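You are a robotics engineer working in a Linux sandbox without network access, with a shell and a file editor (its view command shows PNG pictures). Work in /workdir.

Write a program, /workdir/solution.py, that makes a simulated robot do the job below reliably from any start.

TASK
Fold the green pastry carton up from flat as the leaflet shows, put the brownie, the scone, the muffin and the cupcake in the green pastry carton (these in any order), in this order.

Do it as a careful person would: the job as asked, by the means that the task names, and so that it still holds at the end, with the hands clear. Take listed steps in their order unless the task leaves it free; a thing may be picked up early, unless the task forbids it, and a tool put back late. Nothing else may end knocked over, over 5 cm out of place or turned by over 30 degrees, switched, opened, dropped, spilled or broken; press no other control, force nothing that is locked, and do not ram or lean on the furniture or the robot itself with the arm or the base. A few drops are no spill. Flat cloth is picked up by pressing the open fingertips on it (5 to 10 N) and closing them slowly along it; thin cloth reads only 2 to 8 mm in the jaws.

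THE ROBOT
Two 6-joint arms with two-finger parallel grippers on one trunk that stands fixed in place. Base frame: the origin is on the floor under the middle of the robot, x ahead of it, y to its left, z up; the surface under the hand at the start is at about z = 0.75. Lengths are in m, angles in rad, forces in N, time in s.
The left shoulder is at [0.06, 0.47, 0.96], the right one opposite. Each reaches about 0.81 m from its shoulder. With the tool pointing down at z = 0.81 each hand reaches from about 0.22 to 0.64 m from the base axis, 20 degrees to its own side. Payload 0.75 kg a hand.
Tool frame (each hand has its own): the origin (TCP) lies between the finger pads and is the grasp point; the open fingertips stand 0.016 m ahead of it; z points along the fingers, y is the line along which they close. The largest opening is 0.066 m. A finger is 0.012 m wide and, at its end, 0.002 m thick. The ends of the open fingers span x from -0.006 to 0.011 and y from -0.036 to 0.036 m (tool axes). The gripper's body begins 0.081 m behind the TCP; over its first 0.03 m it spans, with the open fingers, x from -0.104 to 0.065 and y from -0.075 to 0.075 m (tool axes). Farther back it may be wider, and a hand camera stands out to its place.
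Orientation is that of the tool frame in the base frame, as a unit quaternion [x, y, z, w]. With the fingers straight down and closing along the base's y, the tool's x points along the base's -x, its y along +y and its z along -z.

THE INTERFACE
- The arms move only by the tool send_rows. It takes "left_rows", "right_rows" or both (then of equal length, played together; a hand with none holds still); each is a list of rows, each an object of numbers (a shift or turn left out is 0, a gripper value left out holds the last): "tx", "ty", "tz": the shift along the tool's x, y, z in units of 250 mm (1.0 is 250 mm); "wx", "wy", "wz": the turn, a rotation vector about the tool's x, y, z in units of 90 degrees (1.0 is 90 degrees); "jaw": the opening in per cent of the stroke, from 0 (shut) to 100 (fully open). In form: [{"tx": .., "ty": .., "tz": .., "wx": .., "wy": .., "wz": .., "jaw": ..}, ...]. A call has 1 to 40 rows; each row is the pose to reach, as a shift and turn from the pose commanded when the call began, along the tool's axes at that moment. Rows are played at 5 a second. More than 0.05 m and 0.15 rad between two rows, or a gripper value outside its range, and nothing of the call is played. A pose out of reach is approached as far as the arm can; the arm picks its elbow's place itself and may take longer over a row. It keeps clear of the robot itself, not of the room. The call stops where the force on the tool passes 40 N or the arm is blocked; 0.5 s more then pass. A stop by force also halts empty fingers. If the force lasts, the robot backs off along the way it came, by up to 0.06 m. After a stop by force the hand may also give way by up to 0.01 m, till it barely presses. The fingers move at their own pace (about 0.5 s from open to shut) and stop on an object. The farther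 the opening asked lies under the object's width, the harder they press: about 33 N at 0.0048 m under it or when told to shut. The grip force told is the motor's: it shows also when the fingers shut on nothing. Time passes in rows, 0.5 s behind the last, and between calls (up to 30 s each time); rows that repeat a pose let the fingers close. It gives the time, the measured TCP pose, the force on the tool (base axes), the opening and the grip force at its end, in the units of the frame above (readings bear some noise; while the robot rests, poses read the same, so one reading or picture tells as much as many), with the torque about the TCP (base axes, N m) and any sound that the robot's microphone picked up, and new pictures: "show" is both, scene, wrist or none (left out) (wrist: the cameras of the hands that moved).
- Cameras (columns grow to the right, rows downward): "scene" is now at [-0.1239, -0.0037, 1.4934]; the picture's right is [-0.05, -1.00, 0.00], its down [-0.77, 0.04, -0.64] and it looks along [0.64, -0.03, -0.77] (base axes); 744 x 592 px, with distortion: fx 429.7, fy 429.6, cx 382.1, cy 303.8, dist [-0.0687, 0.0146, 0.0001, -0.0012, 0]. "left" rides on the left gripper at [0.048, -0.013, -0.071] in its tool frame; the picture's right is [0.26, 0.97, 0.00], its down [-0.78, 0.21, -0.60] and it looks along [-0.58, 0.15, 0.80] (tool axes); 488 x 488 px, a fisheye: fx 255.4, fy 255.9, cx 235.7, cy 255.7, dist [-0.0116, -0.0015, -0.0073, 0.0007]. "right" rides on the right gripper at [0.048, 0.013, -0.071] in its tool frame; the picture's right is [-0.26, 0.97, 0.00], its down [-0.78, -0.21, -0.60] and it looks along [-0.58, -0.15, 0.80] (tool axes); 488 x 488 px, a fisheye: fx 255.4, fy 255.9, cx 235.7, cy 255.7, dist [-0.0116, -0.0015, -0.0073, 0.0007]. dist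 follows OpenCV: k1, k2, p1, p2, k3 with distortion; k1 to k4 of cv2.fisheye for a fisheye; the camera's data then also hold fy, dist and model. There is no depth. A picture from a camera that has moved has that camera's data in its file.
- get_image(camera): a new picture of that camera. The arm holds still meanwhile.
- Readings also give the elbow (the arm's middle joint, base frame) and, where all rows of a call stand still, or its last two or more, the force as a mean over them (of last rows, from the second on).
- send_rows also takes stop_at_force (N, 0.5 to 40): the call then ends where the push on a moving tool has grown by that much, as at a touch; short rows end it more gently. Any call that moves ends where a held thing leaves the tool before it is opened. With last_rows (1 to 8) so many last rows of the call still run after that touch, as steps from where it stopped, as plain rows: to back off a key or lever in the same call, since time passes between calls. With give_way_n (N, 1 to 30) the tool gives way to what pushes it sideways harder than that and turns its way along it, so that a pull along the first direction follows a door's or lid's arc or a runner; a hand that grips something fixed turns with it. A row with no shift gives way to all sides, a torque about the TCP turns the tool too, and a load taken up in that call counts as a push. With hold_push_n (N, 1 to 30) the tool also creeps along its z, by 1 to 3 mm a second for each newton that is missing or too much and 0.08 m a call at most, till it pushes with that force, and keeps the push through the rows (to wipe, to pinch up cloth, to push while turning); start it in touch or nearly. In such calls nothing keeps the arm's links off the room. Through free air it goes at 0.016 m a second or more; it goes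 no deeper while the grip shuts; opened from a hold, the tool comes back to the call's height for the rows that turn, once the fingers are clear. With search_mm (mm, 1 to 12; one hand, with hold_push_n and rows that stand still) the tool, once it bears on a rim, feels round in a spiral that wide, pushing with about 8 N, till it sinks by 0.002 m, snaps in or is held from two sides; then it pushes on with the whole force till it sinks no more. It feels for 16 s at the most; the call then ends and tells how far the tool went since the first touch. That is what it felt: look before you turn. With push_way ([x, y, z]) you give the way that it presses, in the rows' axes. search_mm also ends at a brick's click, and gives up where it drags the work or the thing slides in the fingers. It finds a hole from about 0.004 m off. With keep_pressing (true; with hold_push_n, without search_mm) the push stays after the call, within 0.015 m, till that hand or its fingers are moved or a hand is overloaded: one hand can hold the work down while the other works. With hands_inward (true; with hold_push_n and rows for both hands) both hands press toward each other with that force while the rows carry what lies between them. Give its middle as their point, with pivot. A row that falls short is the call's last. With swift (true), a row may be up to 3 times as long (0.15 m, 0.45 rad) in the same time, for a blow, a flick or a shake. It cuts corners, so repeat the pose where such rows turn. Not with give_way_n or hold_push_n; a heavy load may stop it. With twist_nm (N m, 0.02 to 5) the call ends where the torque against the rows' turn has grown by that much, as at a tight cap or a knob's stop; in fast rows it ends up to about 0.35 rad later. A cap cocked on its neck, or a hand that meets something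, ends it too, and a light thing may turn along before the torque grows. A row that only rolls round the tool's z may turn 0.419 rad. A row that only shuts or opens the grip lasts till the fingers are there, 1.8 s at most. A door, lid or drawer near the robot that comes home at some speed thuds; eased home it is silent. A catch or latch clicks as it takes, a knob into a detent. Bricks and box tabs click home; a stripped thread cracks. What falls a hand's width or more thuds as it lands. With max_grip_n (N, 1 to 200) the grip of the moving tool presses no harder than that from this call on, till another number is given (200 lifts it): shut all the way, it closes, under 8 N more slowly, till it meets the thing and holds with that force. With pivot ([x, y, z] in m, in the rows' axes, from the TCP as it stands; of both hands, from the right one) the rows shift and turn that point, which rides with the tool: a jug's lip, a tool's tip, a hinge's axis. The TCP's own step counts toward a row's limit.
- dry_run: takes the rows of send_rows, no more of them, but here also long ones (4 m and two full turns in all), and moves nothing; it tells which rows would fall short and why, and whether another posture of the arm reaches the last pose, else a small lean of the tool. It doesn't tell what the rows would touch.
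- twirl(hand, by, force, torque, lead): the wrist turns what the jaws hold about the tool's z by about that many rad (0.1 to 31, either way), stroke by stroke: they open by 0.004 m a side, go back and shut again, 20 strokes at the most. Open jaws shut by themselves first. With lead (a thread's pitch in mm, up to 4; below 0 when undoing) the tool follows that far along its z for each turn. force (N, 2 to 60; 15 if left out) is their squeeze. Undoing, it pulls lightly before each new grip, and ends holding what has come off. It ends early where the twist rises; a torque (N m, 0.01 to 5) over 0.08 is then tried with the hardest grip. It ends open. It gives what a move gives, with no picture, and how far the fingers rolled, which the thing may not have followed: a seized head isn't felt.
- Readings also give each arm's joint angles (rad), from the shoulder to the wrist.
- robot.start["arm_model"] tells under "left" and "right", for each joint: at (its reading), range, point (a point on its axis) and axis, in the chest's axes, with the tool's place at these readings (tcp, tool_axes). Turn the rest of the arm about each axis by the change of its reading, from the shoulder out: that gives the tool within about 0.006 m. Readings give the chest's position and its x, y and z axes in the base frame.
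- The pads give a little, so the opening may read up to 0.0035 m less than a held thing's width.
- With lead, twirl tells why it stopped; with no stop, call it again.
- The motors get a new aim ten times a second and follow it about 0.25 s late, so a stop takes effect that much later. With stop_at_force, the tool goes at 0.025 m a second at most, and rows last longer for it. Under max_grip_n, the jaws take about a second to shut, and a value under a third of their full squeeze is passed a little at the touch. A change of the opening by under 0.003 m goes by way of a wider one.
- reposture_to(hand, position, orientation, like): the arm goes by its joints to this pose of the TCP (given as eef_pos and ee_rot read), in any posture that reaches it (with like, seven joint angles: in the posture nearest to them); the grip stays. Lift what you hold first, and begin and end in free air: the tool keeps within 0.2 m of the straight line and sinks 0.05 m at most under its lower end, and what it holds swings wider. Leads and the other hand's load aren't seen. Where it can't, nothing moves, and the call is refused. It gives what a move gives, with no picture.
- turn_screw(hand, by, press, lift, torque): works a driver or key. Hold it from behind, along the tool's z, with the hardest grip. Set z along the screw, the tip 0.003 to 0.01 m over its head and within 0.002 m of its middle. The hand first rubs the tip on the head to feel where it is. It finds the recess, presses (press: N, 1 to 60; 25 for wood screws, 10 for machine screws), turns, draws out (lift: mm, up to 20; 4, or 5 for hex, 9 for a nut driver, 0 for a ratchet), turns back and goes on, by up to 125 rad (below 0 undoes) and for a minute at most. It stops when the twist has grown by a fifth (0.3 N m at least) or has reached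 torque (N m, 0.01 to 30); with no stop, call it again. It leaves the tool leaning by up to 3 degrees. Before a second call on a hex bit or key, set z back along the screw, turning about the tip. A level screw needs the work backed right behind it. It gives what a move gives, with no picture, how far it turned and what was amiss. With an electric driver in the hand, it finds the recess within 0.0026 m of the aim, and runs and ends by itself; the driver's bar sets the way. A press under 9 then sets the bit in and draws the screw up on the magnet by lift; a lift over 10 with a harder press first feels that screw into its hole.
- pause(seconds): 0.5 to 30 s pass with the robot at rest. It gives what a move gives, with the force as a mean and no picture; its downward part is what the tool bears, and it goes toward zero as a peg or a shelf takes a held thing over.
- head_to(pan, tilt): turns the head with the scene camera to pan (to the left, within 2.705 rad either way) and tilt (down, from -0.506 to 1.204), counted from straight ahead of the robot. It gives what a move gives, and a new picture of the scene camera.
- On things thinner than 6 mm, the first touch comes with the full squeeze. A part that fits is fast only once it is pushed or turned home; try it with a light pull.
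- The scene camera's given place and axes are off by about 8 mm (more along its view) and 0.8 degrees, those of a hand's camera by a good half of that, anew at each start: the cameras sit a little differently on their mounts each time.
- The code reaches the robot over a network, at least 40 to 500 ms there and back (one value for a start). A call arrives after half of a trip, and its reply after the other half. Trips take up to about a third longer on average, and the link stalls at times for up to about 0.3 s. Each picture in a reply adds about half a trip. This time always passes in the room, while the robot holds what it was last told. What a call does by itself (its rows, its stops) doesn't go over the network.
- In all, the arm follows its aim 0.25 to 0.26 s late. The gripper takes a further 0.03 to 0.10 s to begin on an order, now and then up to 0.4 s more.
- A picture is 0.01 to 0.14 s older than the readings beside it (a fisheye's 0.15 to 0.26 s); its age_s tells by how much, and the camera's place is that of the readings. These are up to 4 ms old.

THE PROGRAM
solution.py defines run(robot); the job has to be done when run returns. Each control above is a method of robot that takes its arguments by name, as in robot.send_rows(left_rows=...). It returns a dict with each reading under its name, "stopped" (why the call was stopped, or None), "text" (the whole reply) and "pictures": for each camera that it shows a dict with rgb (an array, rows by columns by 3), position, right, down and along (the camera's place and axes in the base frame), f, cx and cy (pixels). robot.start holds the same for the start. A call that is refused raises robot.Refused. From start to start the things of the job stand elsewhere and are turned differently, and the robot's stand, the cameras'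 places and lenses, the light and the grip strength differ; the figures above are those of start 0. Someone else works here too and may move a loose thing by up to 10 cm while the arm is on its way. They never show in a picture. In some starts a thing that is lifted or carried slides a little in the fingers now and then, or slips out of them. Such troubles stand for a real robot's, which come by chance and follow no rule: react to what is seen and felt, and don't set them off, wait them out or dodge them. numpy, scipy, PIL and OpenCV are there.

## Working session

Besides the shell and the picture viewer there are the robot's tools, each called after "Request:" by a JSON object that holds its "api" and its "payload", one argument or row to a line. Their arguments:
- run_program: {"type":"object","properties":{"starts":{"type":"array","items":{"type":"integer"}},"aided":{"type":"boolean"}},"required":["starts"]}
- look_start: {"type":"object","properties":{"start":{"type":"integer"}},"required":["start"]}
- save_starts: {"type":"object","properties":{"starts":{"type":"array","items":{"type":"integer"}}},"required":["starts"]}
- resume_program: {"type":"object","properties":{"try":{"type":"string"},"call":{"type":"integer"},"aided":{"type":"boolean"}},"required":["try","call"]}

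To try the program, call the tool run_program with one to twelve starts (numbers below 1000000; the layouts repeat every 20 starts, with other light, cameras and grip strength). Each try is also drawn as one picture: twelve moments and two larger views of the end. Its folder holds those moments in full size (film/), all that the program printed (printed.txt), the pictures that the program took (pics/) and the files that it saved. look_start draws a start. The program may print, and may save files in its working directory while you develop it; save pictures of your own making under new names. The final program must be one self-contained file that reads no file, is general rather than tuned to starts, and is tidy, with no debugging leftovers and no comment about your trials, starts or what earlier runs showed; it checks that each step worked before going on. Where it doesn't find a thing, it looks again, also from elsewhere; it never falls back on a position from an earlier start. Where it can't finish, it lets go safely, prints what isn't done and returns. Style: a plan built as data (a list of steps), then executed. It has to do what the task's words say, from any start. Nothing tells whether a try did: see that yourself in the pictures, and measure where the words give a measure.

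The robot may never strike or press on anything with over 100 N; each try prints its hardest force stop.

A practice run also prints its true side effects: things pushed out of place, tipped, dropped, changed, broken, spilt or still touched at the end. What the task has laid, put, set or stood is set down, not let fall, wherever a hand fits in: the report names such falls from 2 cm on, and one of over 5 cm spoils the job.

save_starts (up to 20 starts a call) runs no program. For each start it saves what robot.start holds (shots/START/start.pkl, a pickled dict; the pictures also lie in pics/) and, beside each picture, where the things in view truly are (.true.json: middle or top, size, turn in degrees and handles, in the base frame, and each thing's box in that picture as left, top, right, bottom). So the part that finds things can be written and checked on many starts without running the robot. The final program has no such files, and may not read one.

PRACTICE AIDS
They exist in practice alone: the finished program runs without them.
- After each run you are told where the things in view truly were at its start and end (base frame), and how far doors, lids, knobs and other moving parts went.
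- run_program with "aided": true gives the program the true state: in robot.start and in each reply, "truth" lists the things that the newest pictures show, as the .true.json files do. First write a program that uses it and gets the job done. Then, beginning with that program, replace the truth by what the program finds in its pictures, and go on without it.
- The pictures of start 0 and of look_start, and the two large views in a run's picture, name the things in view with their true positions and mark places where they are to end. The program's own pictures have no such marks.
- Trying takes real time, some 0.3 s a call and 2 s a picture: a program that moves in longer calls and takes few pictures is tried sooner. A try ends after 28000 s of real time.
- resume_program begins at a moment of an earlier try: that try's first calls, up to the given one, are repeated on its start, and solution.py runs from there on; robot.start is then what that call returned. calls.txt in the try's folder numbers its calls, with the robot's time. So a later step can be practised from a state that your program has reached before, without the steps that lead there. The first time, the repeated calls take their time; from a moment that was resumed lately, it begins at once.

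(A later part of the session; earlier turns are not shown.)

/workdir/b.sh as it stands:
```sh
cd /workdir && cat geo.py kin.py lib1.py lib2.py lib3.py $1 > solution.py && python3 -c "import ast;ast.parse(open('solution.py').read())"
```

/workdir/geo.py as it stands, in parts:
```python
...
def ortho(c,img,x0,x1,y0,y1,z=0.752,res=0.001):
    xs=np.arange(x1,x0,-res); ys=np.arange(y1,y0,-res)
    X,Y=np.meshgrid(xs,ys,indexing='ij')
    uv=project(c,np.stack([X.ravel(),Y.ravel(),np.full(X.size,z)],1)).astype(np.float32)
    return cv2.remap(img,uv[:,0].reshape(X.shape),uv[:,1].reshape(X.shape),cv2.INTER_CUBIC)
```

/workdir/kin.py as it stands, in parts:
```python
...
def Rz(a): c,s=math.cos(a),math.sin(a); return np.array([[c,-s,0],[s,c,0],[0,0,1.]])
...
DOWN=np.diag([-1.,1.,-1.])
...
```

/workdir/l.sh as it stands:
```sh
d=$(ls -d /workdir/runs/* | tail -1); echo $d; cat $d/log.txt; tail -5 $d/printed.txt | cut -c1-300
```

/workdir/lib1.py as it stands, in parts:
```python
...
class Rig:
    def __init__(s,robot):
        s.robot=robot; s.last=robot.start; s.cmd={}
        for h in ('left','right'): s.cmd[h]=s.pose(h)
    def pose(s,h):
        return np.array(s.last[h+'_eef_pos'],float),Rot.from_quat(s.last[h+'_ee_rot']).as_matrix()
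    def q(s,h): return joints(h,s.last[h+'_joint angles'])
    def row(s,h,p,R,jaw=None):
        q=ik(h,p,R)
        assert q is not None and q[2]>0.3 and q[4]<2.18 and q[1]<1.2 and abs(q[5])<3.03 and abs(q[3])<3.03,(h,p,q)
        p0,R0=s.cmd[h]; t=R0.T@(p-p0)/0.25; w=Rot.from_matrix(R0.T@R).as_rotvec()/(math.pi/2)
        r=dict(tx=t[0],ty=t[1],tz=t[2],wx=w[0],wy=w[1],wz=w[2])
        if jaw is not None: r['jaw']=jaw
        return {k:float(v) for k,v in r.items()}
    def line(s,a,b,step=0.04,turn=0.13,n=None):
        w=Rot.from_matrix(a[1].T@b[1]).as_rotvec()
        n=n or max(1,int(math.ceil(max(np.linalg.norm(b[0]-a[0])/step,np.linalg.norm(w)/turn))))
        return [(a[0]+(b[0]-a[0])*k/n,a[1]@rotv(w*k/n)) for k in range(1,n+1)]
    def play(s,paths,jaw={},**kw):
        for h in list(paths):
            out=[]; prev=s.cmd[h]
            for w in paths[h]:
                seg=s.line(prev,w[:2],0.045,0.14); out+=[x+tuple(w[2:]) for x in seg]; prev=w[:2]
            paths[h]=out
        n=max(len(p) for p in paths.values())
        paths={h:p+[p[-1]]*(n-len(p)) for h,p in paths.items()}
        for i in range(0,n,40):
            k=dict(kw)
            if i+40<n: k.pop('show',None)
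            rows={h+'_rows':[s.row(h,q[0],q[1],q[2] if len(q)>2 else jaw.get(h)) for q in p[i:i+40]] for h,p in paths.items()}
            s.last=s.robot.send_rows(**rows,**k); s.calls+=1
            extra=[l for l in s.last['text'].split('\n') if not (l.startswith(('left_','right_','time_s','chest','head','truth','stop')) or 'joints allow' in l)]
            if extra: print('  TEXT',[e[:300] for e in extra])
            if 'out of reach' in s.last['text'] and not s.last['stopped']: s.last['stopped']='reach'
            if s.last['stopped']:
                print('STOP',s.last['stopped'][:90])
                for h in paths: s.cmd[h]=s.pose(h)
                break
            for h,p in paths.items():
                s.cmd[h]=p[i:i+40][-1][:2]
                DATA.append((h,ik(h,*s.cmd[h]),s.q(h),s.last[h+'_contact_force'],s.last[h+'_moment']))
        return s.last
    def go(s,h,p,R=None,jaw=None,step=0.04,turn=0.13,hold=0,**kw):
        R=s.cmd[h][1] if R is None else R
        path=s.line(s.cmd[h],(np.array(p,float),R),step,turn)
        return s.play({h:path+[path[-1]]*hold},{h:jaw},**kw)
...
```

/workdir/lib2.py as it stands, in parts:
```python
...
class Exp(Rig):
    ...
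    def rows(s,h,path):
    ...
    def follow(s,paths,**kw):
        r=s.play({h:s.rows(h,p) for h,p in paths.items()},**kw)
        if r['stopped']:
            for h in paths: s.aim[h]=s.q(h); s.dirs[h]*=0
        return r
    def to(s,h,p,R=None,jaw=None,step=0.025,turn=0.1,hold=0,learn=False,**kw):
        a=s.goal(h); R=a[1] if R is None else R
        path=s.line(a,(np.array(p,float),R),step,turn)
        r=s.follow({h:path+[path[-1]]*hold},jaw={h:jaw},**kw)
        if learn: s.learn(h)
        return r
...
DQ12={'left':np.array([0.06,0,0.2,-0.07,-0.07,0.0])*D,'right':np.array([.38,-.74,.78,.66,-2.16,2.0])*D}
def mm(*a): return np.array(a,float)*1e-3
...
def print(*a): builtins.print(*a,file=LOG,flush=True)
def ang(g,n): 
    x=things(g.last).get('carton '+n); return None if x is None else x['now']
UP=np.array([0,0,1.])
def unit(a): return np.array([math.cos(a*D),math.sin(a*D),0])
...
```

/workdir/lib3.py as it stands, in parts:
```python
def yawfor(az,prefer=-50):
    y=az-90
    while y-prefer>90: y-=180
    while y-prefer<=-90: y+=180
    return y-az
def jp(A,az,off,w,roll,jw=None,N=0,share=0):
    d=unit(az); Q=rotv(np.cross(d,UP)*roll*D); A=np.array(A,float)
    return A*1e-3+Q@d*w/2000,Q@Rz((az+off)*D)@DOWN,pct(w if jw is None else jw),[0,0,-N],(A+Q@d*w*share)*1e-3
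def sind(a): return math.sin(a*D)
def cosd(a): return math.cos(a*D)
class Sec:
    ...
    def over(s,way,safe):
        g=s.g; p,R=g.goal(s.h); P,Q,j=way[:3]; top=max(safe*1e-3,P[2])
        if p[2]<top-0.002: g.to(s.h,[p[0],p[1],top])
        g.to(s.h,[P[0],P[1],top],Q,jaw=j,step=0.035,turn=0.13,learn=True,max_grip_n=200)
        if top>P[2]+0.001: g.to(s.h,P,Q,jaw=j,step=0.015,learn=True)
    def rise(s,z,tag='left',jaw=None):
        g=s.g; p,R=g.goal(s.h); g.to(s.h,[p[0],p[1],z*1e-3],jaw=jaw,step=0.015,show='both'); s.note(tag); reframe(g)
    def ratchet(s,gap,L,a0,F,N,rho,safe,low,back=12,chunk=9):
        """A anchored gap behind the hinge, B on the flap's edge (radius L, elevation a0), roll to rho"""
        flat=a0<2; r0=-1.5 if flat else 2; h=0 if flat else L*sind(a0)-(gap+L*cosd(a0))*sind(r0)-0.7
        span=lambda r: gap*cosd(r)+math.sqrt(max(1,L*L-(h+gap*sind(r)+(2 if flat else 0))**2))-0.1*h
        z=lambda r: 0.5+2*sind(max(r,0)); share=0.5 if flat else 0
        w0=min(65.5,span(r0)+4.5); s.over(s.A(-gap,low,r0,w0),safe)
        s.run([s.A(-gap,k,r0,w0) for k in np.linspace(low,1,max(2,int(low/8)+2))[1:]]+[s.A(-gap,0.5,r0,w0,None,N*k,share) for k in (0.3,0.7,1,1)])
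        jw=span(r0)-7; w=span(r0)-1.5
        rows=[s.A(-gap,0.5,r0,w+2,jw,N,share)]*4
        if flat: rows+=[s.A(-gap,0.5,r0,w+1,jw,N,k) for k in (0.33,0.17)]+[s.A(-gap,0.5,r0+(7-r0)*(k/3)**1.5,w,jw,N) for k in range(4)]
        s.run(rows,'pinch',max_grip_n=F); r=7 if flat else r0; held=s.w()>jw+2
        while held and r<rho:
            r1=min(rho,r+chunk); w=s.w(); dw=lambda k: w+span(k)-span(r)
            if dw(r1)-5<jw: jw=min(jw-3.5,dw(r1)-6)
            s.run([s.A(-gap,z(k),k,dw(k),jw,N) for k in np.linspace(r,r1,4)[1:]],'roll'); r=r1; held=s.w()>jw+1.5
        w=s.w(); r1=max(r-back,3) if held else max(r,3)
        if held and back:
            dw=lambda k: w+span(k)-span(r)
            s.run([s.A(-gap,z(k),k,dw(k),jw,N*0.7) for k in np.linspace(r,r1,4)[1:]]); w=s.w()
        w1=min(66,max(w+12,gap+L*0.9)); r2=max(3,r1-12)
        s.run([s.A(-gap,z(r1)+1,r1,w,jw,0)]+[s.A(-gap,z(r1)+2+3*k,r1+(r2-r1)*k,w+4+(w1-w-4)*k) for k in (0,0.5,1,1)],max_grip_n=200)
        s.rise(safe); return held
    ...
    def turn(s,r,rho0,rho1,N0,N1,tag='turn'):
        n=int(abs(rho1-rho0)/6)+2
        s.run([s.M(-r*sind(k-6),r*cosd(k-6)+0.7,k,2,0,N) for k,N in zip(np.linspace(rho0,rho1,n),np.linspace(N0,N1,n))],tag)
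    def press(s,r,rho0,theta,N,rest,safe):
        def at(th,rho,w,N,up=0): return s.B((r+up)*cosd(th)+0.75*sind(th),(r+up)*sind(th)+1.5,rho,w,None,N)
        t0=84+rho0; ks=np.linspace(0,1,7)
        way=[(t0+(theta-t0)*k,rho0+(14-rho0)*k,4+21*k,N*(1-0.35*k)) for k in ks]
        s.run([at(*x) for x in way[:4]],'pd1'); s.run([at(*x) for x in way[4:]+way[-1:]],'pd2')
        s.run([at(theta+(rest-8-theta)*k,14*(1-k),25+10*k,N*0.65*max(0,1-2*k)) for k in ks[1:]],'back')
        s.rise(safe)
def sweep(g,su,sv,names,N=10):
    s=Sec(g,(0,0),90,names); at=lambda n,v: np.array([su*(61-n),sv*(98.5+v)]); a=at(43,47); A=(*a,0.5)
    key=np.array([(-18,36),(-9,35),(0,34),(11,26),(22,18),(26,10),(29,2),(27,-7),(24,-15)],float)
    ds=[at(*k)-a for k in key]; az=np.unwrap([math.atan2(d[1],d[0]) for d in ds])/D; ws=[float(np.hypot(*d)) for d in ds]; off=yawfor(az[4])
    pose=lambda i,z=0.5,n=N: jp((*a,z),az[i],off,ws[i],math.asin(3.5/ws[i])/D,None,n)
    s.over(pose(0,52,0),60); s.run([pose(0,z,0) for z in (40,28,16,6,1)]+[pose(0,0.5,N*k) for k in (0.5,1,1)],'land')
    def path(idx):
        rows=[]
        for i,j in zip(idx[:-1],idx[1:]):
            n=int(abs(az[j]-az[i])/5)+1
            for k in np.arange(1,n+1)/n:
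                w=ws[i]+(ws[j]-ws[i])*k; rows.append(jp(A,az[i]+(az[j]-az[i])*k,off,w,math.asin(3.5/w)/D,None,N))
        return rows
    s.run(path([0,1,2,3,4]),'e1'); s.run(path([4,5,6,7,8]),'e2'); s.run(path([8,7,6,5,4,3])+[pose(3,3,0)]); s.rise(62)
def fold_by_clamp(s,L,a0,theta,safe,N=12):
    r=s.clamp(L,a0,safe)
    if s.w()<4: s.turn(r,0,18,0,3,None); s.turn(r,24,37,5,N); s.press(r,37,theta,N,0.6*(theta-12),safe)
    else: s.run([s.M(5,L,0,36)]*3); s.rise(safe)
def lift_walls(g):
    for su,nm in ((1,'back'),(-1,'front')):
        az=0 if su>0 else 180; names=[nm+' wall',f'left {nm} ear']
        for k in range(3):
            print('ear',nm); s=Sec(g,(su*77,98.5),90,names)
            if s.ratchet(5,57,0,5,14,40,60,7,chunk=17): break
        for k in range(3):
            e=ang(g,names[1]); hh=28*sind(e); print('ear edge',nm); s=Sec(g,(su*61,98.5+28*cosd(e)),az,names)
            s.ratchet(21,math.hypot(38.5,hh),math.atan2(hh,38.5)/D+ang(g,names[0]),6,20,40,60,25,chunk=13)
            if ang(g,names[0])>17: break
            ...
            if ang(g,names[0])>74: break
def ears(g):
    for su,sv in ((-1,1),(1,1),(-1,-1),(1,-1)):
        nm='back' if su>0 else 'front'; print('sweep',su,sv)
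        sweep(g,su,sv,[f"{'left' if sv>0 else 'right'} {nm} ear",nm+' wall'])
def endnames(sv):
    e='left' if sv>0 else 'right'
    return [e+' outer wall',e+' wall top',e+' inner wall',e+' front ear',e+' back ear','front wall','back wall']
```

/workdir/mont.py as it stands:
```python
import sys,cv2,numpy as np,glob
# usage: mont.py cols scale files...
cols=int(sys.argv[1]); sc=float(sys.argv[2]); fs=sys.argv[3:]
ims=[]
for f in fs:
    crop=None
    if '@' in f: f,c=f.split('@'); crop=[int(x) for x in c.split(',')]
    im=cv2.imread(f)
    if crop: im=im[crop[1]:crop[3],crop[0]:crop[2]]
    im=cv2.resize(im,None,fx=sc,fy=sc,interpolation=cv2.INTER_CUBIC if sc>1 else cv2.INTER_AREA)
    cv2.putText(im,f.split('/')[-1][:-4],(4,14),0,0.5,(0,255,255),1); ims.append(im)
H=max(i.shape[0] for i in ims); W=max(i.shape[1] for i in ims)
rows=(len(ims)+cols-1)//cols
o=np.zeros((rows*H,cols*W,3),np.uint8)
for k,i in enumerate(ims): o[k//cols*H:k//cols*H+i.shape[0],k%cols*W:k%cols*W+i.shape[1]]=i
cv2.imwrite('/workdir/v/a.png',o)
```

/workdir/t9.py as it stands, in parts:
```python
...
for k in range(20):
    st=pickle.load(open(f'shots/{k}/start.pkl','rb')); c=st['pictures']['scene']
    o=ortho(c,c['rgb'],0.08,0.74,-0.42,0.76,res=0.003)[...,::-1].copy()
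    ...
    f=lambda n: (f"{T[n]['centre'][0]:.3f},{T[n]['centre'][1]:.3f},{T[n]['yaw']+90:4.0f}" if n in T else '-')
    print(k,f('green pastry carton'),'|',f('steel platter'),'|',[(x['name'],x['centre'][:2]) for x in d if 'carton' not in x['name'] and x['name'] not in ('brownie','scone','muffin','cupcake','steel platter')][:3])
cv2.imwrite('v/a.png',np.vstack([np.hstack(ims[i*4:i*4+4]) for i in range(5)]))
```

```bash
cd /workdir
cat > t13.py <<'E'
import json,glob,numpy as np,cv2,pickle
exec(open('geo.py').read())
names={}
for k in range(20):
    T={}
    for f in glob.glob(f'shots/{k}/pics/*.true.json'):
        for t in json.load(open(f))['things']: T[t['name']]=t
    for n in T: names[n]=names.get(n,0)+1
    c=T['green pastry carton']; p=T['steel platter']
    o=[(n,t['centre'][:2],t['size'],t.get('yaw')) for n,t in T.items() if 'centre' in t and ('box' in n or 'leaflet' in n) and 'lid' not in n and 'flap' not in n]
    print(k,c['centre'][:2],c['yaw']+90,'pl',p['centre'][:2],p['yaw'],o)
print(names)
ims=[]
for k in range(20):
    st=pickle.load(open(f'shots/{k}/start.pkl','rb')); c=st['pictures']['scene']
    o=ortho(c,c['rgb'],0.1,0.7,-0.45,0.7,0.75,0.003)[...,::-1].copy()
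    for x in (0.2,0.3,0.4,0.5,0.6): cv2.line(o,(0,int((0.7-x)/0.003)),(8,int((0.7-x)/0.003)),(0,0,255),1)
    cv2.putText(o,str(k),(12,14),0,0.5,(0,0,255),1); ims.append(o)
cv2.imwrite('v/a.png',np.vstack([np.hstack(ims[i:i+4]) for i in range(0,20,4)]))
E
python3 t13.py | cut -c1-700
```

```text
0 [0.287, 0.125] 7.0 pl [0.331, -0.242] -105.0 []
1 [0.405, 0.247] 26.0 pl [0.434, -0.145] -82.0 []
2 [0.285, 0.171] 4.0 pl [0.318, -0.153] -102.0 [('open cake box', [0.528, 0.155], [0.141, 0.126, 0.068], -94.0)]
3 [0.333, 0.318] -9.0 pl [0.329, -0.027] -76.0 []
4 [0.315, 0.169] 2.0 pl [0.332, -0.125] -82.0 []
5 [0.336, 0.135] 2.0 pl [0.386, -0.2] -81.0 []
6 [0.317, 0.182] -13.0 pl [0.333, -0.121] -81.0 []
7 [0.377, 0.257] 14.0 pl [0.386, -0.109] -101.0 []
8 [0.44, 0.225] 5.0 pl [0.413, -0.109] -88.0 []
9 [0.332, 0.152] -21.0 pl [0.336, -0.242] -99.0 []
10 [0.421, 0.205] -23.0 pl [0.429, -0.179] -99.0 []
11 [0.314, 0.277] -23.0 pl [0.337, -0.06] -92.0 []
12 [0.384, 0.145] 5.0 pl [0.383, -0.189] -79.0 []
13 [0.306, 0.214] 16.0 pl [0.329, -0.143] -9.0 []
14 [0.41, 0.129] 21.0 pl [0.42, -0.201] -171.0 []
15 [0.412, 0.254] 14.0 pl [0.424, -0.137] -76.0 []Traceback (most recent call last):
  File "/workdir/t13.py", line 9, in <module>
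    c=T['green pastry carton']; p=T['steel platter']
                                  ~^^^^^^^^^^^^^^^^^
KeyError: 'steel platter'
```

View /workdir/v/a.png

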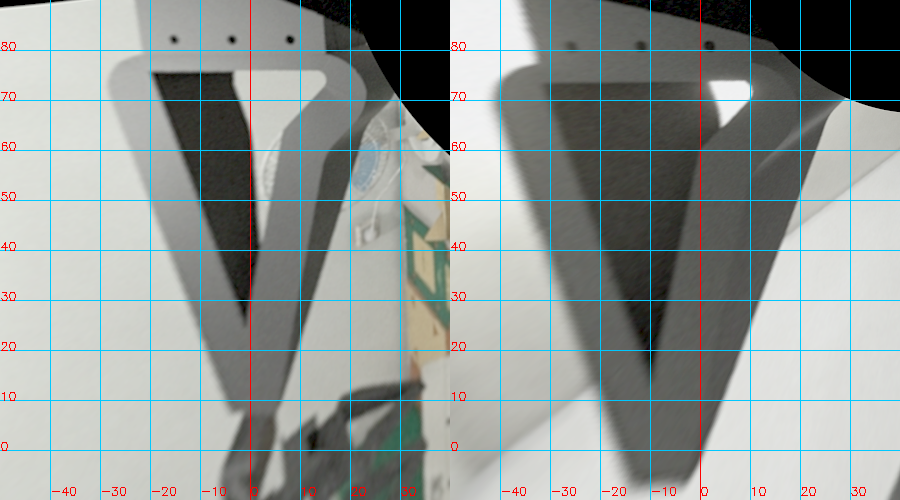

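```bash
cd /workdir && sed -i "s/p=T\['steel platter'\]/p=T.get('steel platter',dict(centre=[0,0],yaw=0))/; s/    print(k,c/    if k>15: print(k,c/" t13.py && python3 t13.py | cut -c1-900
```

```text
16 [0.34, 0.17] -11.0 pl [0, 0] 0 [('open cake box', [0.528, 0.105], [0.141, 0.126, 0.068], -94.0)]
17 [0.404, 0.223] -6.0 pl [0.386, -0.095] -91.0 []
18 [0.44, 0.194] -8.0 pl [0.413, -0.127] -91.0 []
19 [0.409, 0.267] 0.0 pl [0.388, -0.207] -91.0 []
{'green pastry carton': 20, 'brownie': 20, 'green pastry carton inside': 20, 'scone': 20, 'muffin': 20, 'cupcake': 20, 'sponge': 4, 'green pastry carton right outer wall': 19, 'green pastry carton right wall top': 19, 'green pastry carton right inner wall': 18, 'green pastry carton right front ear': 18, 'green pastry carton right back ear': 18, 'green pastry carton front wall': 20, 'green pastry carton back wall': 17, 'marker pen': 8, 'steel platter': 19, 'green pastry carton left front ear': 8, 'green pastry carton left outer wall': 10, 'open cake box': 2, 'order card': 5, 'ink pad': 9, 'ink pad lid': 1, 'green pastry carton left wall top': 3, 'green pastry carton left back ear': 1, 'green pastry carton left inner wall': 1}
```

View /workdir/v/a.png

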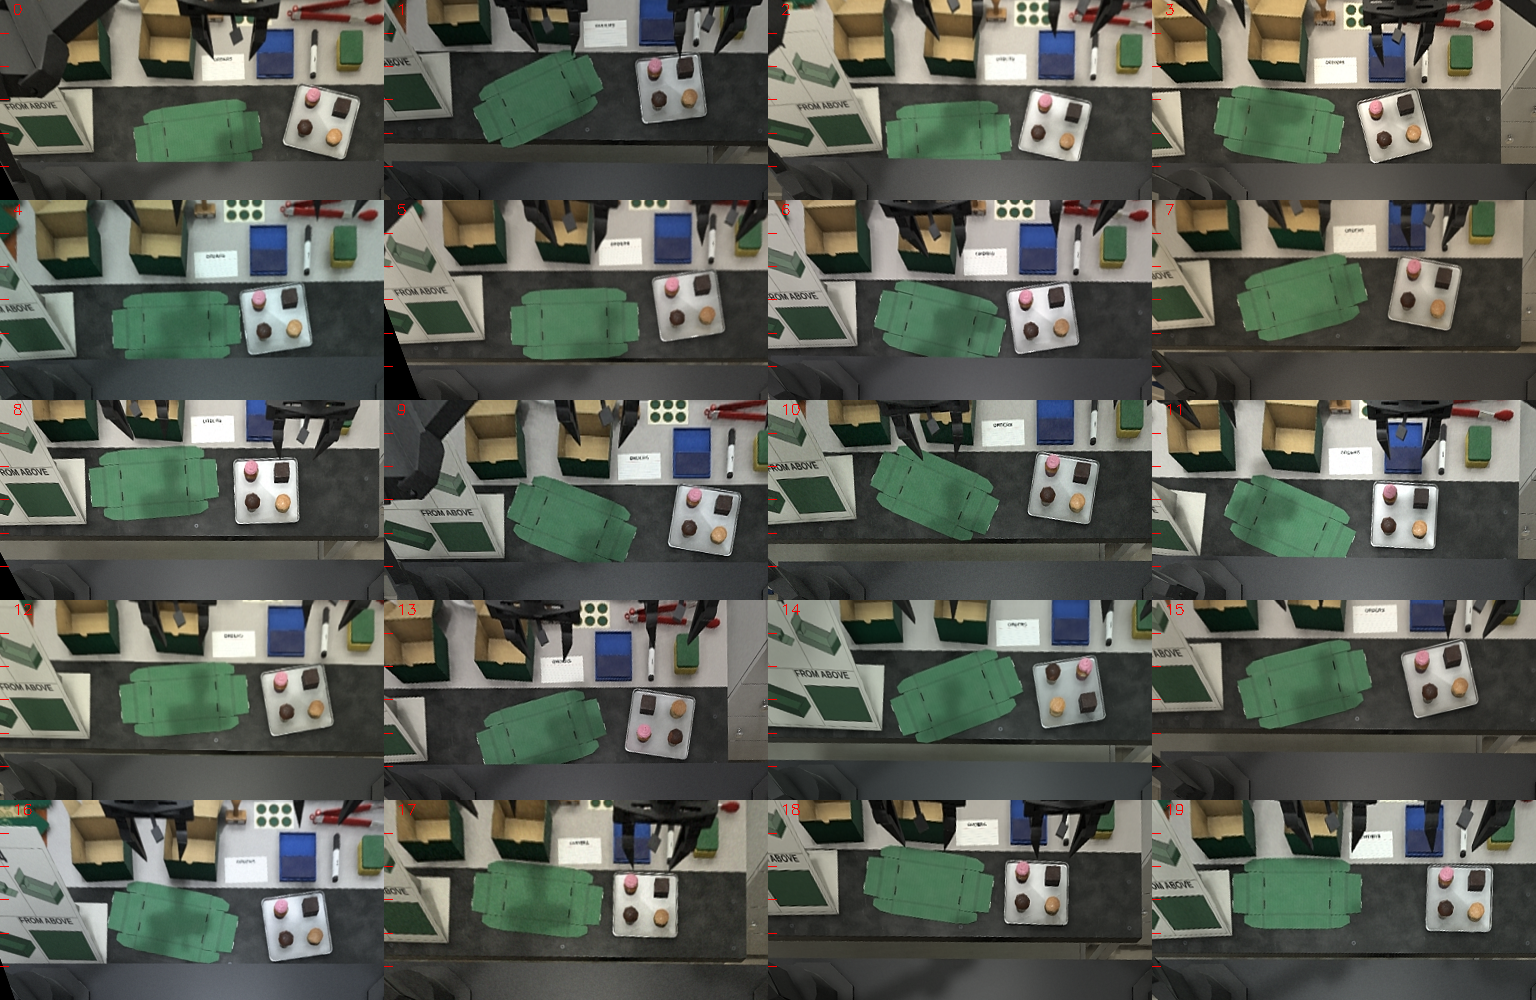

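```bash
cd /workdir && python3 - <<'E'
s=open('lib1.py').read()
s=s.replace("s.robot=robot; s.last","s.jaw={'left':100.,'right':100.}; s.robot=robot; s.last")
s=s.replace("        if jaw is not None: r['jaw']=jaw\n","""        if jaw is not None:
            jaw=0. if jaw<4.9 else jaw
            if abs(jaw-s.jaw[h])>=4.9: s.jaw[h]=jaw
            r['jaw']=s.jaw[h]
""")
s=s.replace("""                for h in paths: s.cmd[h]=s.pose(h)
""","""                for h in paths: s.cmd[h]=s.pose(h); s.jaw[h]=-99
""")
open('lib1.py','w').write(s)
s=open('lib2.py').read()
s=s.replace("""s.dirs[h]*=0
        return r""","""s.dirs[h]*=0
            if 'left the tool' not in r['stopped']: raise RuntimeError('stopped')
        return r""")
open('lib2.py','w').write(s)
s=open('lib3.py').read()
s=s.replace("def sweep(g,su,sv,names,N=10)","def sweep(g,su,sv,names,N=18)")
s=s.replace("s.turn(r,24,37,5,N); s.press(r,37,theta,N,0.6*(theta-12),safe)","s.turn(r,24,43,5,N); s.press(r,43,theta,N,0.6*(theta-12),safe)")
s=s.replace("theta,safe,N=12)","theta,safe,N=14)").replace("t0=84+rho0;","t0=92+rho0;").replace("rho0+(14-rho0)*k","rho0+(10-rho0)*k").replace("14*(1-k),25","10*(1-k),25")
s=s.replace("w0=min(65.5,span(r0)+4.5)","w0=min(65.5,span(r0)+spare)").replace("back=12,chunk=9)","back=12,chunk=9,spare=4.5)")
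a=s.index("def lift_walls"); b=s.index("def ears(")
s=s[:a]+'''def drag(g,x,y,psi=0,N=12,tol=0.008):
    for k in range(4):
        dp=Rz(-g.psi)@(np.array([x,y,0.75])-g.o)*1e3; da=psi-g.psi/D
        if np.linalg.norm(dp)<tol*1e3 and abs(da)<3: return
        s=Sec(g,(0,0),90,[]); off=yawfor(90)
        def at(p,a,z,N): return jp(p-unit(90+a)*30+UP*z,90+a,off,60,0,None,N,0.5)
        need=abs(da)/0.3; pts=[np.zeros(3),dp]
        if np.linalg.norm(dp)<need:
            e=unit(90)*min(15,need/4); pts=[np.zeros(3)]+[e,-e]*int(math.ceil(need/60))+[dp]
        L=np.cumsum([0]+[np.linalg.norm(b-a) for a,b in zip(pts[:-1],pts[1:])]); rows=[]
        for t in np.linspace(0,L[-1],int(L[-1]/5)+2)[1:]:
            p=np.array([np.interp(t,L,[q[i] for q in pts]) for i in range(3)]); rows.append(at(p,da*t/L[-1],1,N))
        s.over(at(pts[0],0,8,0),60); s.run([at(pts[0],0,4,0),at(pts[0],0,1,N/2),at(pts[0],0,1,N)]+rows+[rows[-1]]*2+[at(dp,da,1,N/2),at(dp,da,3,0)]); print('drag',dp.round(),round(da)); s.rise(70)
def long_wall(g,su):
    nm='back' if su>0 else 'front'; az=0 if su>0 else 180; names=[nm+' wall',f'left {nm} ear']
    for k in range(3):
        print('ear',nm); s=Sec(g,(su*77,98.5),90,names)
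        if s.ratchet(5,57,0,5,16,42,60,7,chunk=18): break
    for k in range(3):
        e=ang(g,names[1]); hh=28*sind(e); print('ear edge',nm); s=Sec(g,(su*61,98.5+28*cosd(e)),az,names)
        s.ratchet(21,math.hypot(38.5,hh),math.atan2(hh,38.5)/D+ang(g,names[0]),6,20,42,60,25,chunk=20)
        if ang(g,names[0])>17: break
    for k in range(3):
        print('clamp',nm); fold_by_clamp(Sec(g,(su*61,0),az,names),42.2,ang(g,names[0]),150,60)
        if ang(g,names[0])>74: break
def inner_wall(g,sv):
    n=endnames(sv); az=90*sv
    for k in range(3):
        print('inner'); s=Sec(g,(0,sv*147.6),az,n)
        if s.ratchet(20,40.7,0,5,18,38,60,7,chunk=16): break
    for k in range(2):
        print('inner clamp'); fold_by_clamp(Sec(g,(0,sv*146.5),az,n),42,ang(g,n[1])+ang(g,n[2]),172,62,N=10)
        if ang(g,n[1])+ang(g,n[2])>82: break
def outer_wall(g,sv):
    n=endnames(sv); az=90*sv
    for k in range(3):
        a=ang(g,n[0]); print('outer'); s=Sec(g,(0,sv*100.8),az,n)
        s.ratchet(12 if a<10 else 19,46.5,a+4.5,7,18,42,68,60,chunk=14,spare=8)
        if ang(g,n[0])>42: break
'''+s[b:]
open('lib3.py','w').write(s)
E
cat > e4.py <<'E'
def run(robot):
    g=Exp(robot,DQ12); g.psi=5.4*D; h='left'
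    g.go('right',[0.33,-0.35,1.05],DOWN); g.aim['right']=g.q('right')
    B=Rz(-90*D)@DOWN
    g.to(h,mm(0,0,90),B,jaw=100,learn=True); g.to(h,mm(0,0,40),learn=True,show='both')
    drag(g,0.355,0.14); long_wall(g,1); drag(g,0.365,0.14); long_wall(g,-1); drag(g,0.365,0.14); ears(g); drag(g,0.36,0.14)
    print('calls',g.calls); inner_wall(g,1); print('calls',g.calls); outer_wall(g,1)
    g.to(h,mm(0,0,110),B,jaw=100,learn=True,show='both'); print('calls',g.calls)
E
sh b.sh e4.py
```

```text
(no output)
```

Request:
{"api": "run_program", "payload": {
  "starts": [12],
  "aided": true
}}

```text
start 12: the program ran to its end; ended at 491 s after 204 calls; force stops 0; side effects: none; picture: runs/025_start12/film.png
truly, at the start (base frame, m): green pastry carton middle [0.384, 0.145, 0.751], turned -85.0 degrees; brownie middle [0.436, -0.225, 0.767], turned -79.0 degrees; green pastry carton inside top [0.388, 0.146, 0.752], turned -85.0 degrees; scone middle [0.347, -0.241, 0.77], turned -69.0 degrees; muffin middle [0.331, -0.153, 0.776], turned -64.0 degrees; cupcake middle [0.419, -0.136, 0.78], turned -74.0 degrees; green pastry carton front wall middle [0.303, 0.138, 0.751], turned to 0.0 degrees (shut 90.0, open 0.0); steel platter middle [0.383, -0.189, 0.755], turned -79.0 degrees; green pastry carton right front ear middle [0.316, 0.014, 0.751], turned to 0.0 degrees (shut 90.0, open 0.0); green pastry carton right outer wall middle [0.396, 0.024, 0.751], turned to 0.0 degrees (shut 90.0, open 0.0); green pastry carton right wall top middle [0.398, 0.001, 0.751], turned to 0.0 degrees (shut 90.0, open 0.0); green pastry carton back wall middle [0.466, 0.153, 0.751], turned to -0.0 degrees (shut 90.0, open 0.0); green pastry carton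 right inner wall middle [0.4, -0.022, 0.751], turned to 0.0 degrees (shut 90.0, open 0.0); green pastry carton right back ear middle [0.476, 0.029, 0.751], turned to 0.0 degrees (shut 90.0, open 0.0); green pastry carton left front ear middle [0.292, 0.262, 0.751], turned to 0.0 degrees (shut 90.0, open 0.0); green pastry carton left outer wall middle [0.373, 0.267, 0.751], turned to 0.0 degrees (shut 90.0, open 0.0)
truly, at the end (base frame, m): green pastry carton middle [0.345, 0.063, 0.751], turned -82.0 degrees; brownie middle [0.438, -0.258, 0.767], turned -81.0 degrees; green pastry carton inside top [0.349, 0.063, 0.752], turned -82.0 degrees; scone middle [0.35, -0.272, 0.77], turned -72.0 degrees; muffin middle [0.337, -0.182, 0.776], turned -67.0 degrees; cupcake middle [0.424, -0.169, 0.78], turned -76.0 degrees; green pastry carton front wall middle [0.281, 0.053, 0.772], turned to 79.5 degrees (shut 90.0, open 0.0); green pastry carton back wall middle [0.413, 0.073, 0.771], turned to 70.1 degrees (shut 90.0, open 0.0); green pastry carton left front ear middle [0.29, 0.163, 0.775], turned to 71.2 degrees (shut 90.0, open 0.0); green pastry carton left back ear middle [0.381, 0.189, 0.775], turned to 34.9 degrees (shut 90.0, open 0.0); green pastry carton right front ear middle [0.321, -0.051, 0.775], turned to 65.6 degrees (shut 90.0, open 0.0); green pastry carton left outer wall middle [0.328, 0.183, 0.751], turned to 0.2 degrees (shut 90.0, open 0.0); green pastry carton right outer wall middle [0.363, -0.058, 0.751], turned to 0.2 degrees (shut 90.0, open 0.0); green pastry carton right back ear middle [0.427, -0.051, 0.771], turned to 8.3 degrees (shut 90.0, open 0.0); green pastry carton left wall top middle [0.324, 0.207, 0.751], turned to -1.6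 degrees (shut 90.0, open 0.0); green pastry carton left inner wall middle [0.321, 0.225, 0.763], turned to 37.8 degrees (shut 90.0, open 0.0)
truly, parts that move: green pastry carton front wall turns from 90 (shut) to 0 (open) degrees: 0 at the start, 0 to 143.5 on the way, 79.5 at the end; green pastry carton right front ear turns from 90 (shut) to 0 (open) degrees: 0 at the start, -5.6 to 129.1 on the way, 65.6 at the end; green pastry carton right outer wall turns from 90 (shut) to 0 (open) degrees: 0 at the start, -1.3 to 2.1 on the way, 0.2 at the end; green pastry carton right wall top turns from 90 (shut) to 0 (open) degrees: 0 at the start, -0.5 to 1.4 on the way, 0.8 at the end; green pastry carton back wall turns from 90 (shut) to 0 (open) degrees: -0 at the start, -0 to 142.9 on the way, 70.1 at the end; green pastry carton right inner wall turns from 90 (shut) to 0 (open) degrees: 0 at the start, -0.6 to 1.4 on the way, -0.6 at the end; green pastry carton right back ear turns from 90 (shut) to 0 (open) degrees: 0 at the start, -5.5 to 21.7 on the way, 8.3 at the end; green pastry carton left front ear turns from 90 (shut) to 0 (open) degrees: 0 at the start, -5.2 to 135.3 on the way, 71.2 at the end
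```

```bash
sh /workdir/l.sh
```

```text
/workdir/runs/025_start12
drag [-29.  -2.   0.] -5
  left   #8 [] A -31,66 t29 r1 w60.1 g0 F0,2,-5 c-19,1,1 y-1
drag [-10.  -3.   0.] -4
  left   #12 [] A -30,68 t10 r0 w60.1 g0 F1,1,-6 c-4,0,1 y0
drag [-6. -4.  0.] -4
  left   #16 [] A -31,67 t6 r1 w60.1 g0 F-1,1,-6 c-2,-1,1 y0
drag [-4. -3.  0.] -4
  left   #20 [] A -33,67 t6 r0 w60.1 g0 F1,-1,-5 c-3,-2,1 y-1
ear back
  pinch  #24 [0/10] A -4,0 t1 r7 w61.1 g6 F-5,4,20 c-1,2,1 y-0
  roll   #25 [0/27] A -3,1 t2 r23 w60.1 g3 F-5,9,22 c2,-0,1 y2
  roll   #26 [0/44] A -4,2 t2 r39 w58.9 g4 F-6,14,27 c3,-0,1 y2
  left   #29 [-0/15] A -3,47 t1 r18 w63.9 g0 F-2,-0,-5 c4,-8,1 y1
ear edge back
  pinch  #33 [0/15] A -21,0 t1 r2 w58.6 g4 F1,-0,19 c0,0,1 y0
  roll   #34 [22/30] A -21,1 t1 r21 w54.6 g4 F6,-3,14 c0,1,16 y0
  roll   #35 [42/39] A -20,3 t1 r40 w46.8 g5 F8,-0,19 c0,2,20 y0
  left   #38 [19/21] A -23,49 t-1 r18 w55.8 g0 F-2,0,-6 c-14,-3,1 y0
clamp back
  down   #41 [19/21] A -5,1 t1 r-0 w47.7 g0 F-3,3,4 c0,0,1 y0
  k      #42 [86/20] A 0,33 t-1 r-0 w1.2 g21 F10,-9,-3 c-0,-1,3 y0
  turn   #44 [134/0] A -25,21 t-0 r40 w1.5 g21 F3,-4,14 c-3,-2,1 y4
  pd1    #45 [143/-5] A -42,8 t5 r25 w14.9 g2 F-1,2,6 c-11,1,1 y4
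  pd2    #46 [141/-5] A -54,9 t5 r9 w26.0 g1 F-4,8,7 c-13,-0,1 y4
  back   #47 [81/3] A -25,31 t1 r0 w35.0 g0 F-9,8,2 c-27,-2,1 y3
  left   #48 [81/3] A -25,55 t1 r-1 w35.0 g0 F-1,0,-5 c-27,-2,1 y3
drag [47.  9.  0.] -7
  left   #52 [] A -18,67 t-48 r0 w60.1 g0 F0,1,-6 c30,2,1 y-1
drag [17.  7.  0.] -6
  left   #56 [] A -20,67 t-18 r0 w60.1 g0 F-1,1,-5 c10,5,1 y1
drag [7. 2. 0.] -7
  left   #60 [] A -26,66 t-7 r0 w60.1 g0 F-1,-0,-6 c1,-0,1 y0
drag [6. 2. 0.] -7
  left   #64 [] A -27,66 t-5 r1 w60.1 g0 F-1,1,-5 c1,1,1 y-1
ear front
  pinch  #68 [-0/9] A -3,1 t-0 r7 w58.3 g4 F-2,5,20 c0,0,1 y-0
  roll   #69 [0/28] A -4,2 t-0 r25 w57.7 g5 F-1,10,23 c1,1,1 y1
  roll   #70 [0/45] A -4,2 t-0 r41 w56.7 g4 F-2,13,28 c2,1,1 y1
  left   #73 [0/20] A -5,48 t1 r18 w66.0 g0 F-2,1,-5 c2,-4,1 y1
ear edge front
  pinch  #77 [0/20] A -22,1 t1 r2 w61.4 g6 F-0,0,20 c0,0,1 y-0
  roll   #78 [19/32] A -22,2 t-1 r21 w57.3 g5 F-7,1,25 c0,0,5 y-0
  roll   #79 [47/34] A -22,1 t-2 r39 w49.0 g6 F-12,-0,31 c0,0,6 y-0
  left   #82 [22/20] A -21,49 t1 r18 w61.4 g0 F-2,2,-6 c13,-4,1 y-0
clamp front
  down   #85 [22/20] A -3,1 t-1 r-0 w47.4 g0 F1,0,5 c-0,-1,1 y-0
  k      #86 [87/20] A -1,31 t-2 r0 w1.2 g21 F-6,6,2 c2,-1,3 y-0
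  turn   #88 [140/-1] A -22,15 t-4 r39 w2.8 g21 F-7,1,17 c1,-0,1 y-1
  pd1    #89 [144/-5] A -41,3 t-10 r25 w16.4 g3 F7,-5,6 c15,3,1 y-0
  pd2    #90 [101/3] A -49,2 t-5 r10 w26.4 g2 F8,-6,-1 c24,0,1 y-1
  back   #91 [79/3] A -25,28 t-1 r0 w34.7 g0 F8,-8,-4 c29,0,1 y-1
  left   #92 [79/3] A -26,57 t-3 r0 w34.7 g0 F0,2,-6 c29,0,1 y-1
drag [-38.   8.   0.] -6
  left   #96 [] A -22,66 t40 r0 w59.5 g0 F-1,1,-6 c-29,8,1 y-1
drag [-9. -0.  0.] -5
  left   #100 [] A -29,67 t11 r0 w59.5 g0 F0,1,-6 c-4,1,1 y-0
drag [-5. -2.  0.] -5
  left   #104 [] A -30,66 t5 r0 w59.5 g0 F-0,2,-6 c-1,0,1 y-0
drag [-4. -2.  0.] -5
  left   #108 [] A -29,66 t5 r0 w59.5 g0 F-0,0,-7 c-1,0,1 y-0
sweep -1 1
  land   #111 [3/79] A 109,4 t48 r-1 w59.8 g0 F2,-1,17 c0,0,1 y-0
  e1     #112 [68/92] A 110,4 t29 r-5 w38.4 g0 F-3,1,20 c24,5,1 y11
  e2     #113 [135/72] A 86,4 t27 r-3 w62.6 g0 F-2,8,18 c53,16,1 y22
  left   #115 [71/72] A 114,64 t36 r-3 w36.9 g0 F-2,1,-6 c50,13,1 y22
sweep 1 1
  land   #118 [4/72] A 108,3 t-49 r-1 w62.0 g0 F2,-2,20 c0,0,1 y-0
  e1     #119 [50/95] A 110,5 t-32 r-5 w38.4 g0 F8,-3,12 c-34,2,2 y-11
  e2     #120 [24/92] A 87,3 t-27 r-3 w65.1 g2 F-5,7,22 c-78,28,1 y-28
  left   #122 [25/81] A 118,62 t-33 r-3 w37.2 g0 F-1,-0,-6 c-80,25,1 y-29
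sweep -1 -1
  land   #125 [-0/72] A -173,3 t50 r0 w62.0 g0 F2,-4,20 c-0,1,1 y0
  e1     #126 [75/92] A -150,2 t30 r4 w37.2 g0 F1,-7,20 c10,0,1 y-4
  e2     #127 [129/73] A -149,2 t27 r3 w63.5 g0 F5,-14,14 c44,-4,1 y-18
  left   #129 [67/73] A -152,57 t33 r3 w37.5 g0 F1,-1,-5 c42,-1,1 y-17
sweep 1 -1
  land   #132 [-1/81] A -168,2 t-49 r1 w61.7 g0 F-4,4,21 c0,0,1 y-0
  e1     #133 [22/97] A -151,3 t-31 r5 w40.3 g5 F1,4,18 c-71,-33,2 y30
  e2     #134 [8/81] A -147,2 t-30 r4 w64.8 g0 F5,-10,16 c-87,-46,1 y36
  left   #136 [9/81] A -150,53 t-32 r4 w37.8 g0 F-1,1,-4 c-89,-41,1 y36
drag [ 80. -17.   0.] -17
  left   #140 [] A -45,65 t-78 r0 w59.8 g0 F-1,1,-6 c57,-19,1 y-2
drag [23.  3.  0.] -15
  left   #144 [] A -24,67 t-21 r0 w59.8 g0 F-1,0,-6 c12,1,1 y0
drag [11.  2.  0.] -15
  left   #148 [] A -25,64 t-9 r1 w59.8 g0 F-1,1,-6 c5,1,1 y-1
drag [6. 2. 0.] -14
  left   #152 [] A -27,66 t-3 r1 w59.8 g0 F-1,-1,-5 c2,-1,1 y-0
calls 152
inner
  pinch  #156 [-0/7/6/68/24/77/80] A -19,1 t1 r7 w56.7 g5 F-4,3,18 c-2,-0,1 y1
  roll   #157 [-0/14/19/71/24/81/80] A -18,2 t-0 r22 w53.6 g6 F-5,10,22 c-2,-0,1 y1
  roll   #158 [-0/2/52/74/24/83/80] A -17,2 t-2 r37 w49.3 g5 F-3,12,27 c-3,-1,1 y1
  left   #161 [-0/1/25/69/24/79/80] A -17,51 t-2 r15 w62.6 g0 F-2,0,-6 c-3,-16,1 y1
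inner clamp
  down   #164 [-0/1/25/69/24/79/80] A -2,2 t1 r-0 w45.6 g0 F0,-1,4 c0,0,1 y0
  k      #165 [6/10/64/69/30/79/70] A -0,30 t1 r0 w3.1 g5 F-6,6,2 c-2,-4,1 y0
  k+     #166 [6/10/64/69/31/79/70] A -2,36 t1 r-0 w2.8 g4 F2,-1,-5 c-2,-4,4 y0
  k+     #167 [6/10/64/69/31/79/70] A -1,39 t1 r-0 w2.8 g4 F1,2,-6 c-2,-3,5 y0
  k+     #168 [6/10/64/69/31/79/70] A -1,42 t1 r-0 w2.5 g4 F-1,-0,-5 c-2,-3,7 y0
  turn   #170 [-0/7/116/76/64/88/69] A -20,19 t-4 r41 w2.8 g5 F-1,9,14 c-6,-7,1 y-3
  pd1    #171 [-0/5/110/77/59/92/70] A -36,11 t-1 r26 w12.1 g0 F2,-1,15 c-21,-19,1 y-7
  pd2    #172 [-0/4/90/84/37/88/69] A -52,3 t-2 r10 w25.4 g1 F1,-0,3 c-19,-28,1 y-7
  back   #173 [1/1/61/72/32/80/69] A -33,27 t-0 r0 w35.0 g0 F5,-6,-4 c-20,-33,1 y-6
  left   #174 [1/1/61/72/32/80/69] A -32,60 t1 r0 w35.0 g0 F-1,1,-5 c-20,-33,1 y-6
inner clamp
  down   #177 [1/1/61/72/32/80/69] A 1,22 t0 r-0 w22.0 g0 F1,-1,3 c0,0,1 y0
  k      #178 [2/4/83/71/33/80/69] A 2,30 t1 r0 w0.9 g21 F-0,2,-6 c-2,2,3 y0
  turn   #180 [1/8/123/86/69/91/70] A -15,18 t1 r41 w0.9 g22 F-5,12,14 c-1,-1,1 y0
  pd1    #181 [-0/5/116/86/62/92/70] A -34,9 t-2 r27 w13.0 g0 F3,-0,12 c-2,-16,1 y-1
  pd2    #182 [-0/2/99/86/45/90/70] A -45,1 t-3 r11 w24.2 g0 F4,-2,7 c-2,-22,1 y-1
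  back   #183 [1/1/67/72/35/80/70] A -34,28 t-1 r0 w35.7 g0 F5,-7,-5 c-4,-23,1 y0
  left   #184 [1/1/67/72/35/80/70] A -32,61 t-0 r0 w35.7 g0 F-1,0,-6 c-4,-23,1 y0
calls 184
outer
  pinch  #189 [0/-1/43/71/35/80/70] A -11,1 t0 r2 w52.1 g2 F0,-1,15 c-1,1,1 y0
  left   #191 [0/-2/42/71/35/80/70] A -11,64 t2 r3 w64.2 g0 F-2,0,-6 c-1,1,1 y0
outer
  pinch  #195 [0/-1/40/71/35/80/70] A -10,1 t-1 r2 w51.8 g2 F-1,1,16 c-1,1,1 y0
  left   #197 [0/-2/40/71/35/80/70] A -10,63 t-1 r3 w63.5 g0 F-1,-0,-6 c-1,1,1 y0
outer
  pinch  #201 [0/-1/38/71/35/80/70] A -9,2 t-1 r2 w51.8 g1 F2,-2,17 c0,0,1 y-1
  left   #203 [0/-2/38/71/35/80/70] A -10,64 t-0 r3 w63.5 g0 F-2,-0,-6 c0,1,1 y-1
calls 204
```

```bash
cd /workdir
cat > p.py <<'E'
import sys,glob,re,subprocess
# p.py cols scale cam tags... : pictures of log lines with the given call numbers
d=sorted(glob.glob('/workdir/runs/*'))[-1]
calls=[int(x) for x in re.findall(r'#(\d+)',open(d+'/log.txt').read())]
out=[]
for cam in sys.argv[3].split(','):
    fs=sorted(glob.glob(d+f'/pics/*_{cam.split("@")[0]}.png')); fs=[f for f in fs if not f.split('/')[-1].startswith('000')]
    import os
    off=int(os.environ.get('OFF',1))
    for c in sys.argv[4:]: out.append(fs[calls.index(int(c))+off]+('@'+cam.split('@')[1].replace(':',',') if '@' in cam else ''))
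subprocess.run(['python3','/workdir/mont.py',sys.argv[1],sys.argv[2]]+out)
E
python3 p.py 3 0.85 left 118 119 120 132 133 183
```

```text
(no output)
```

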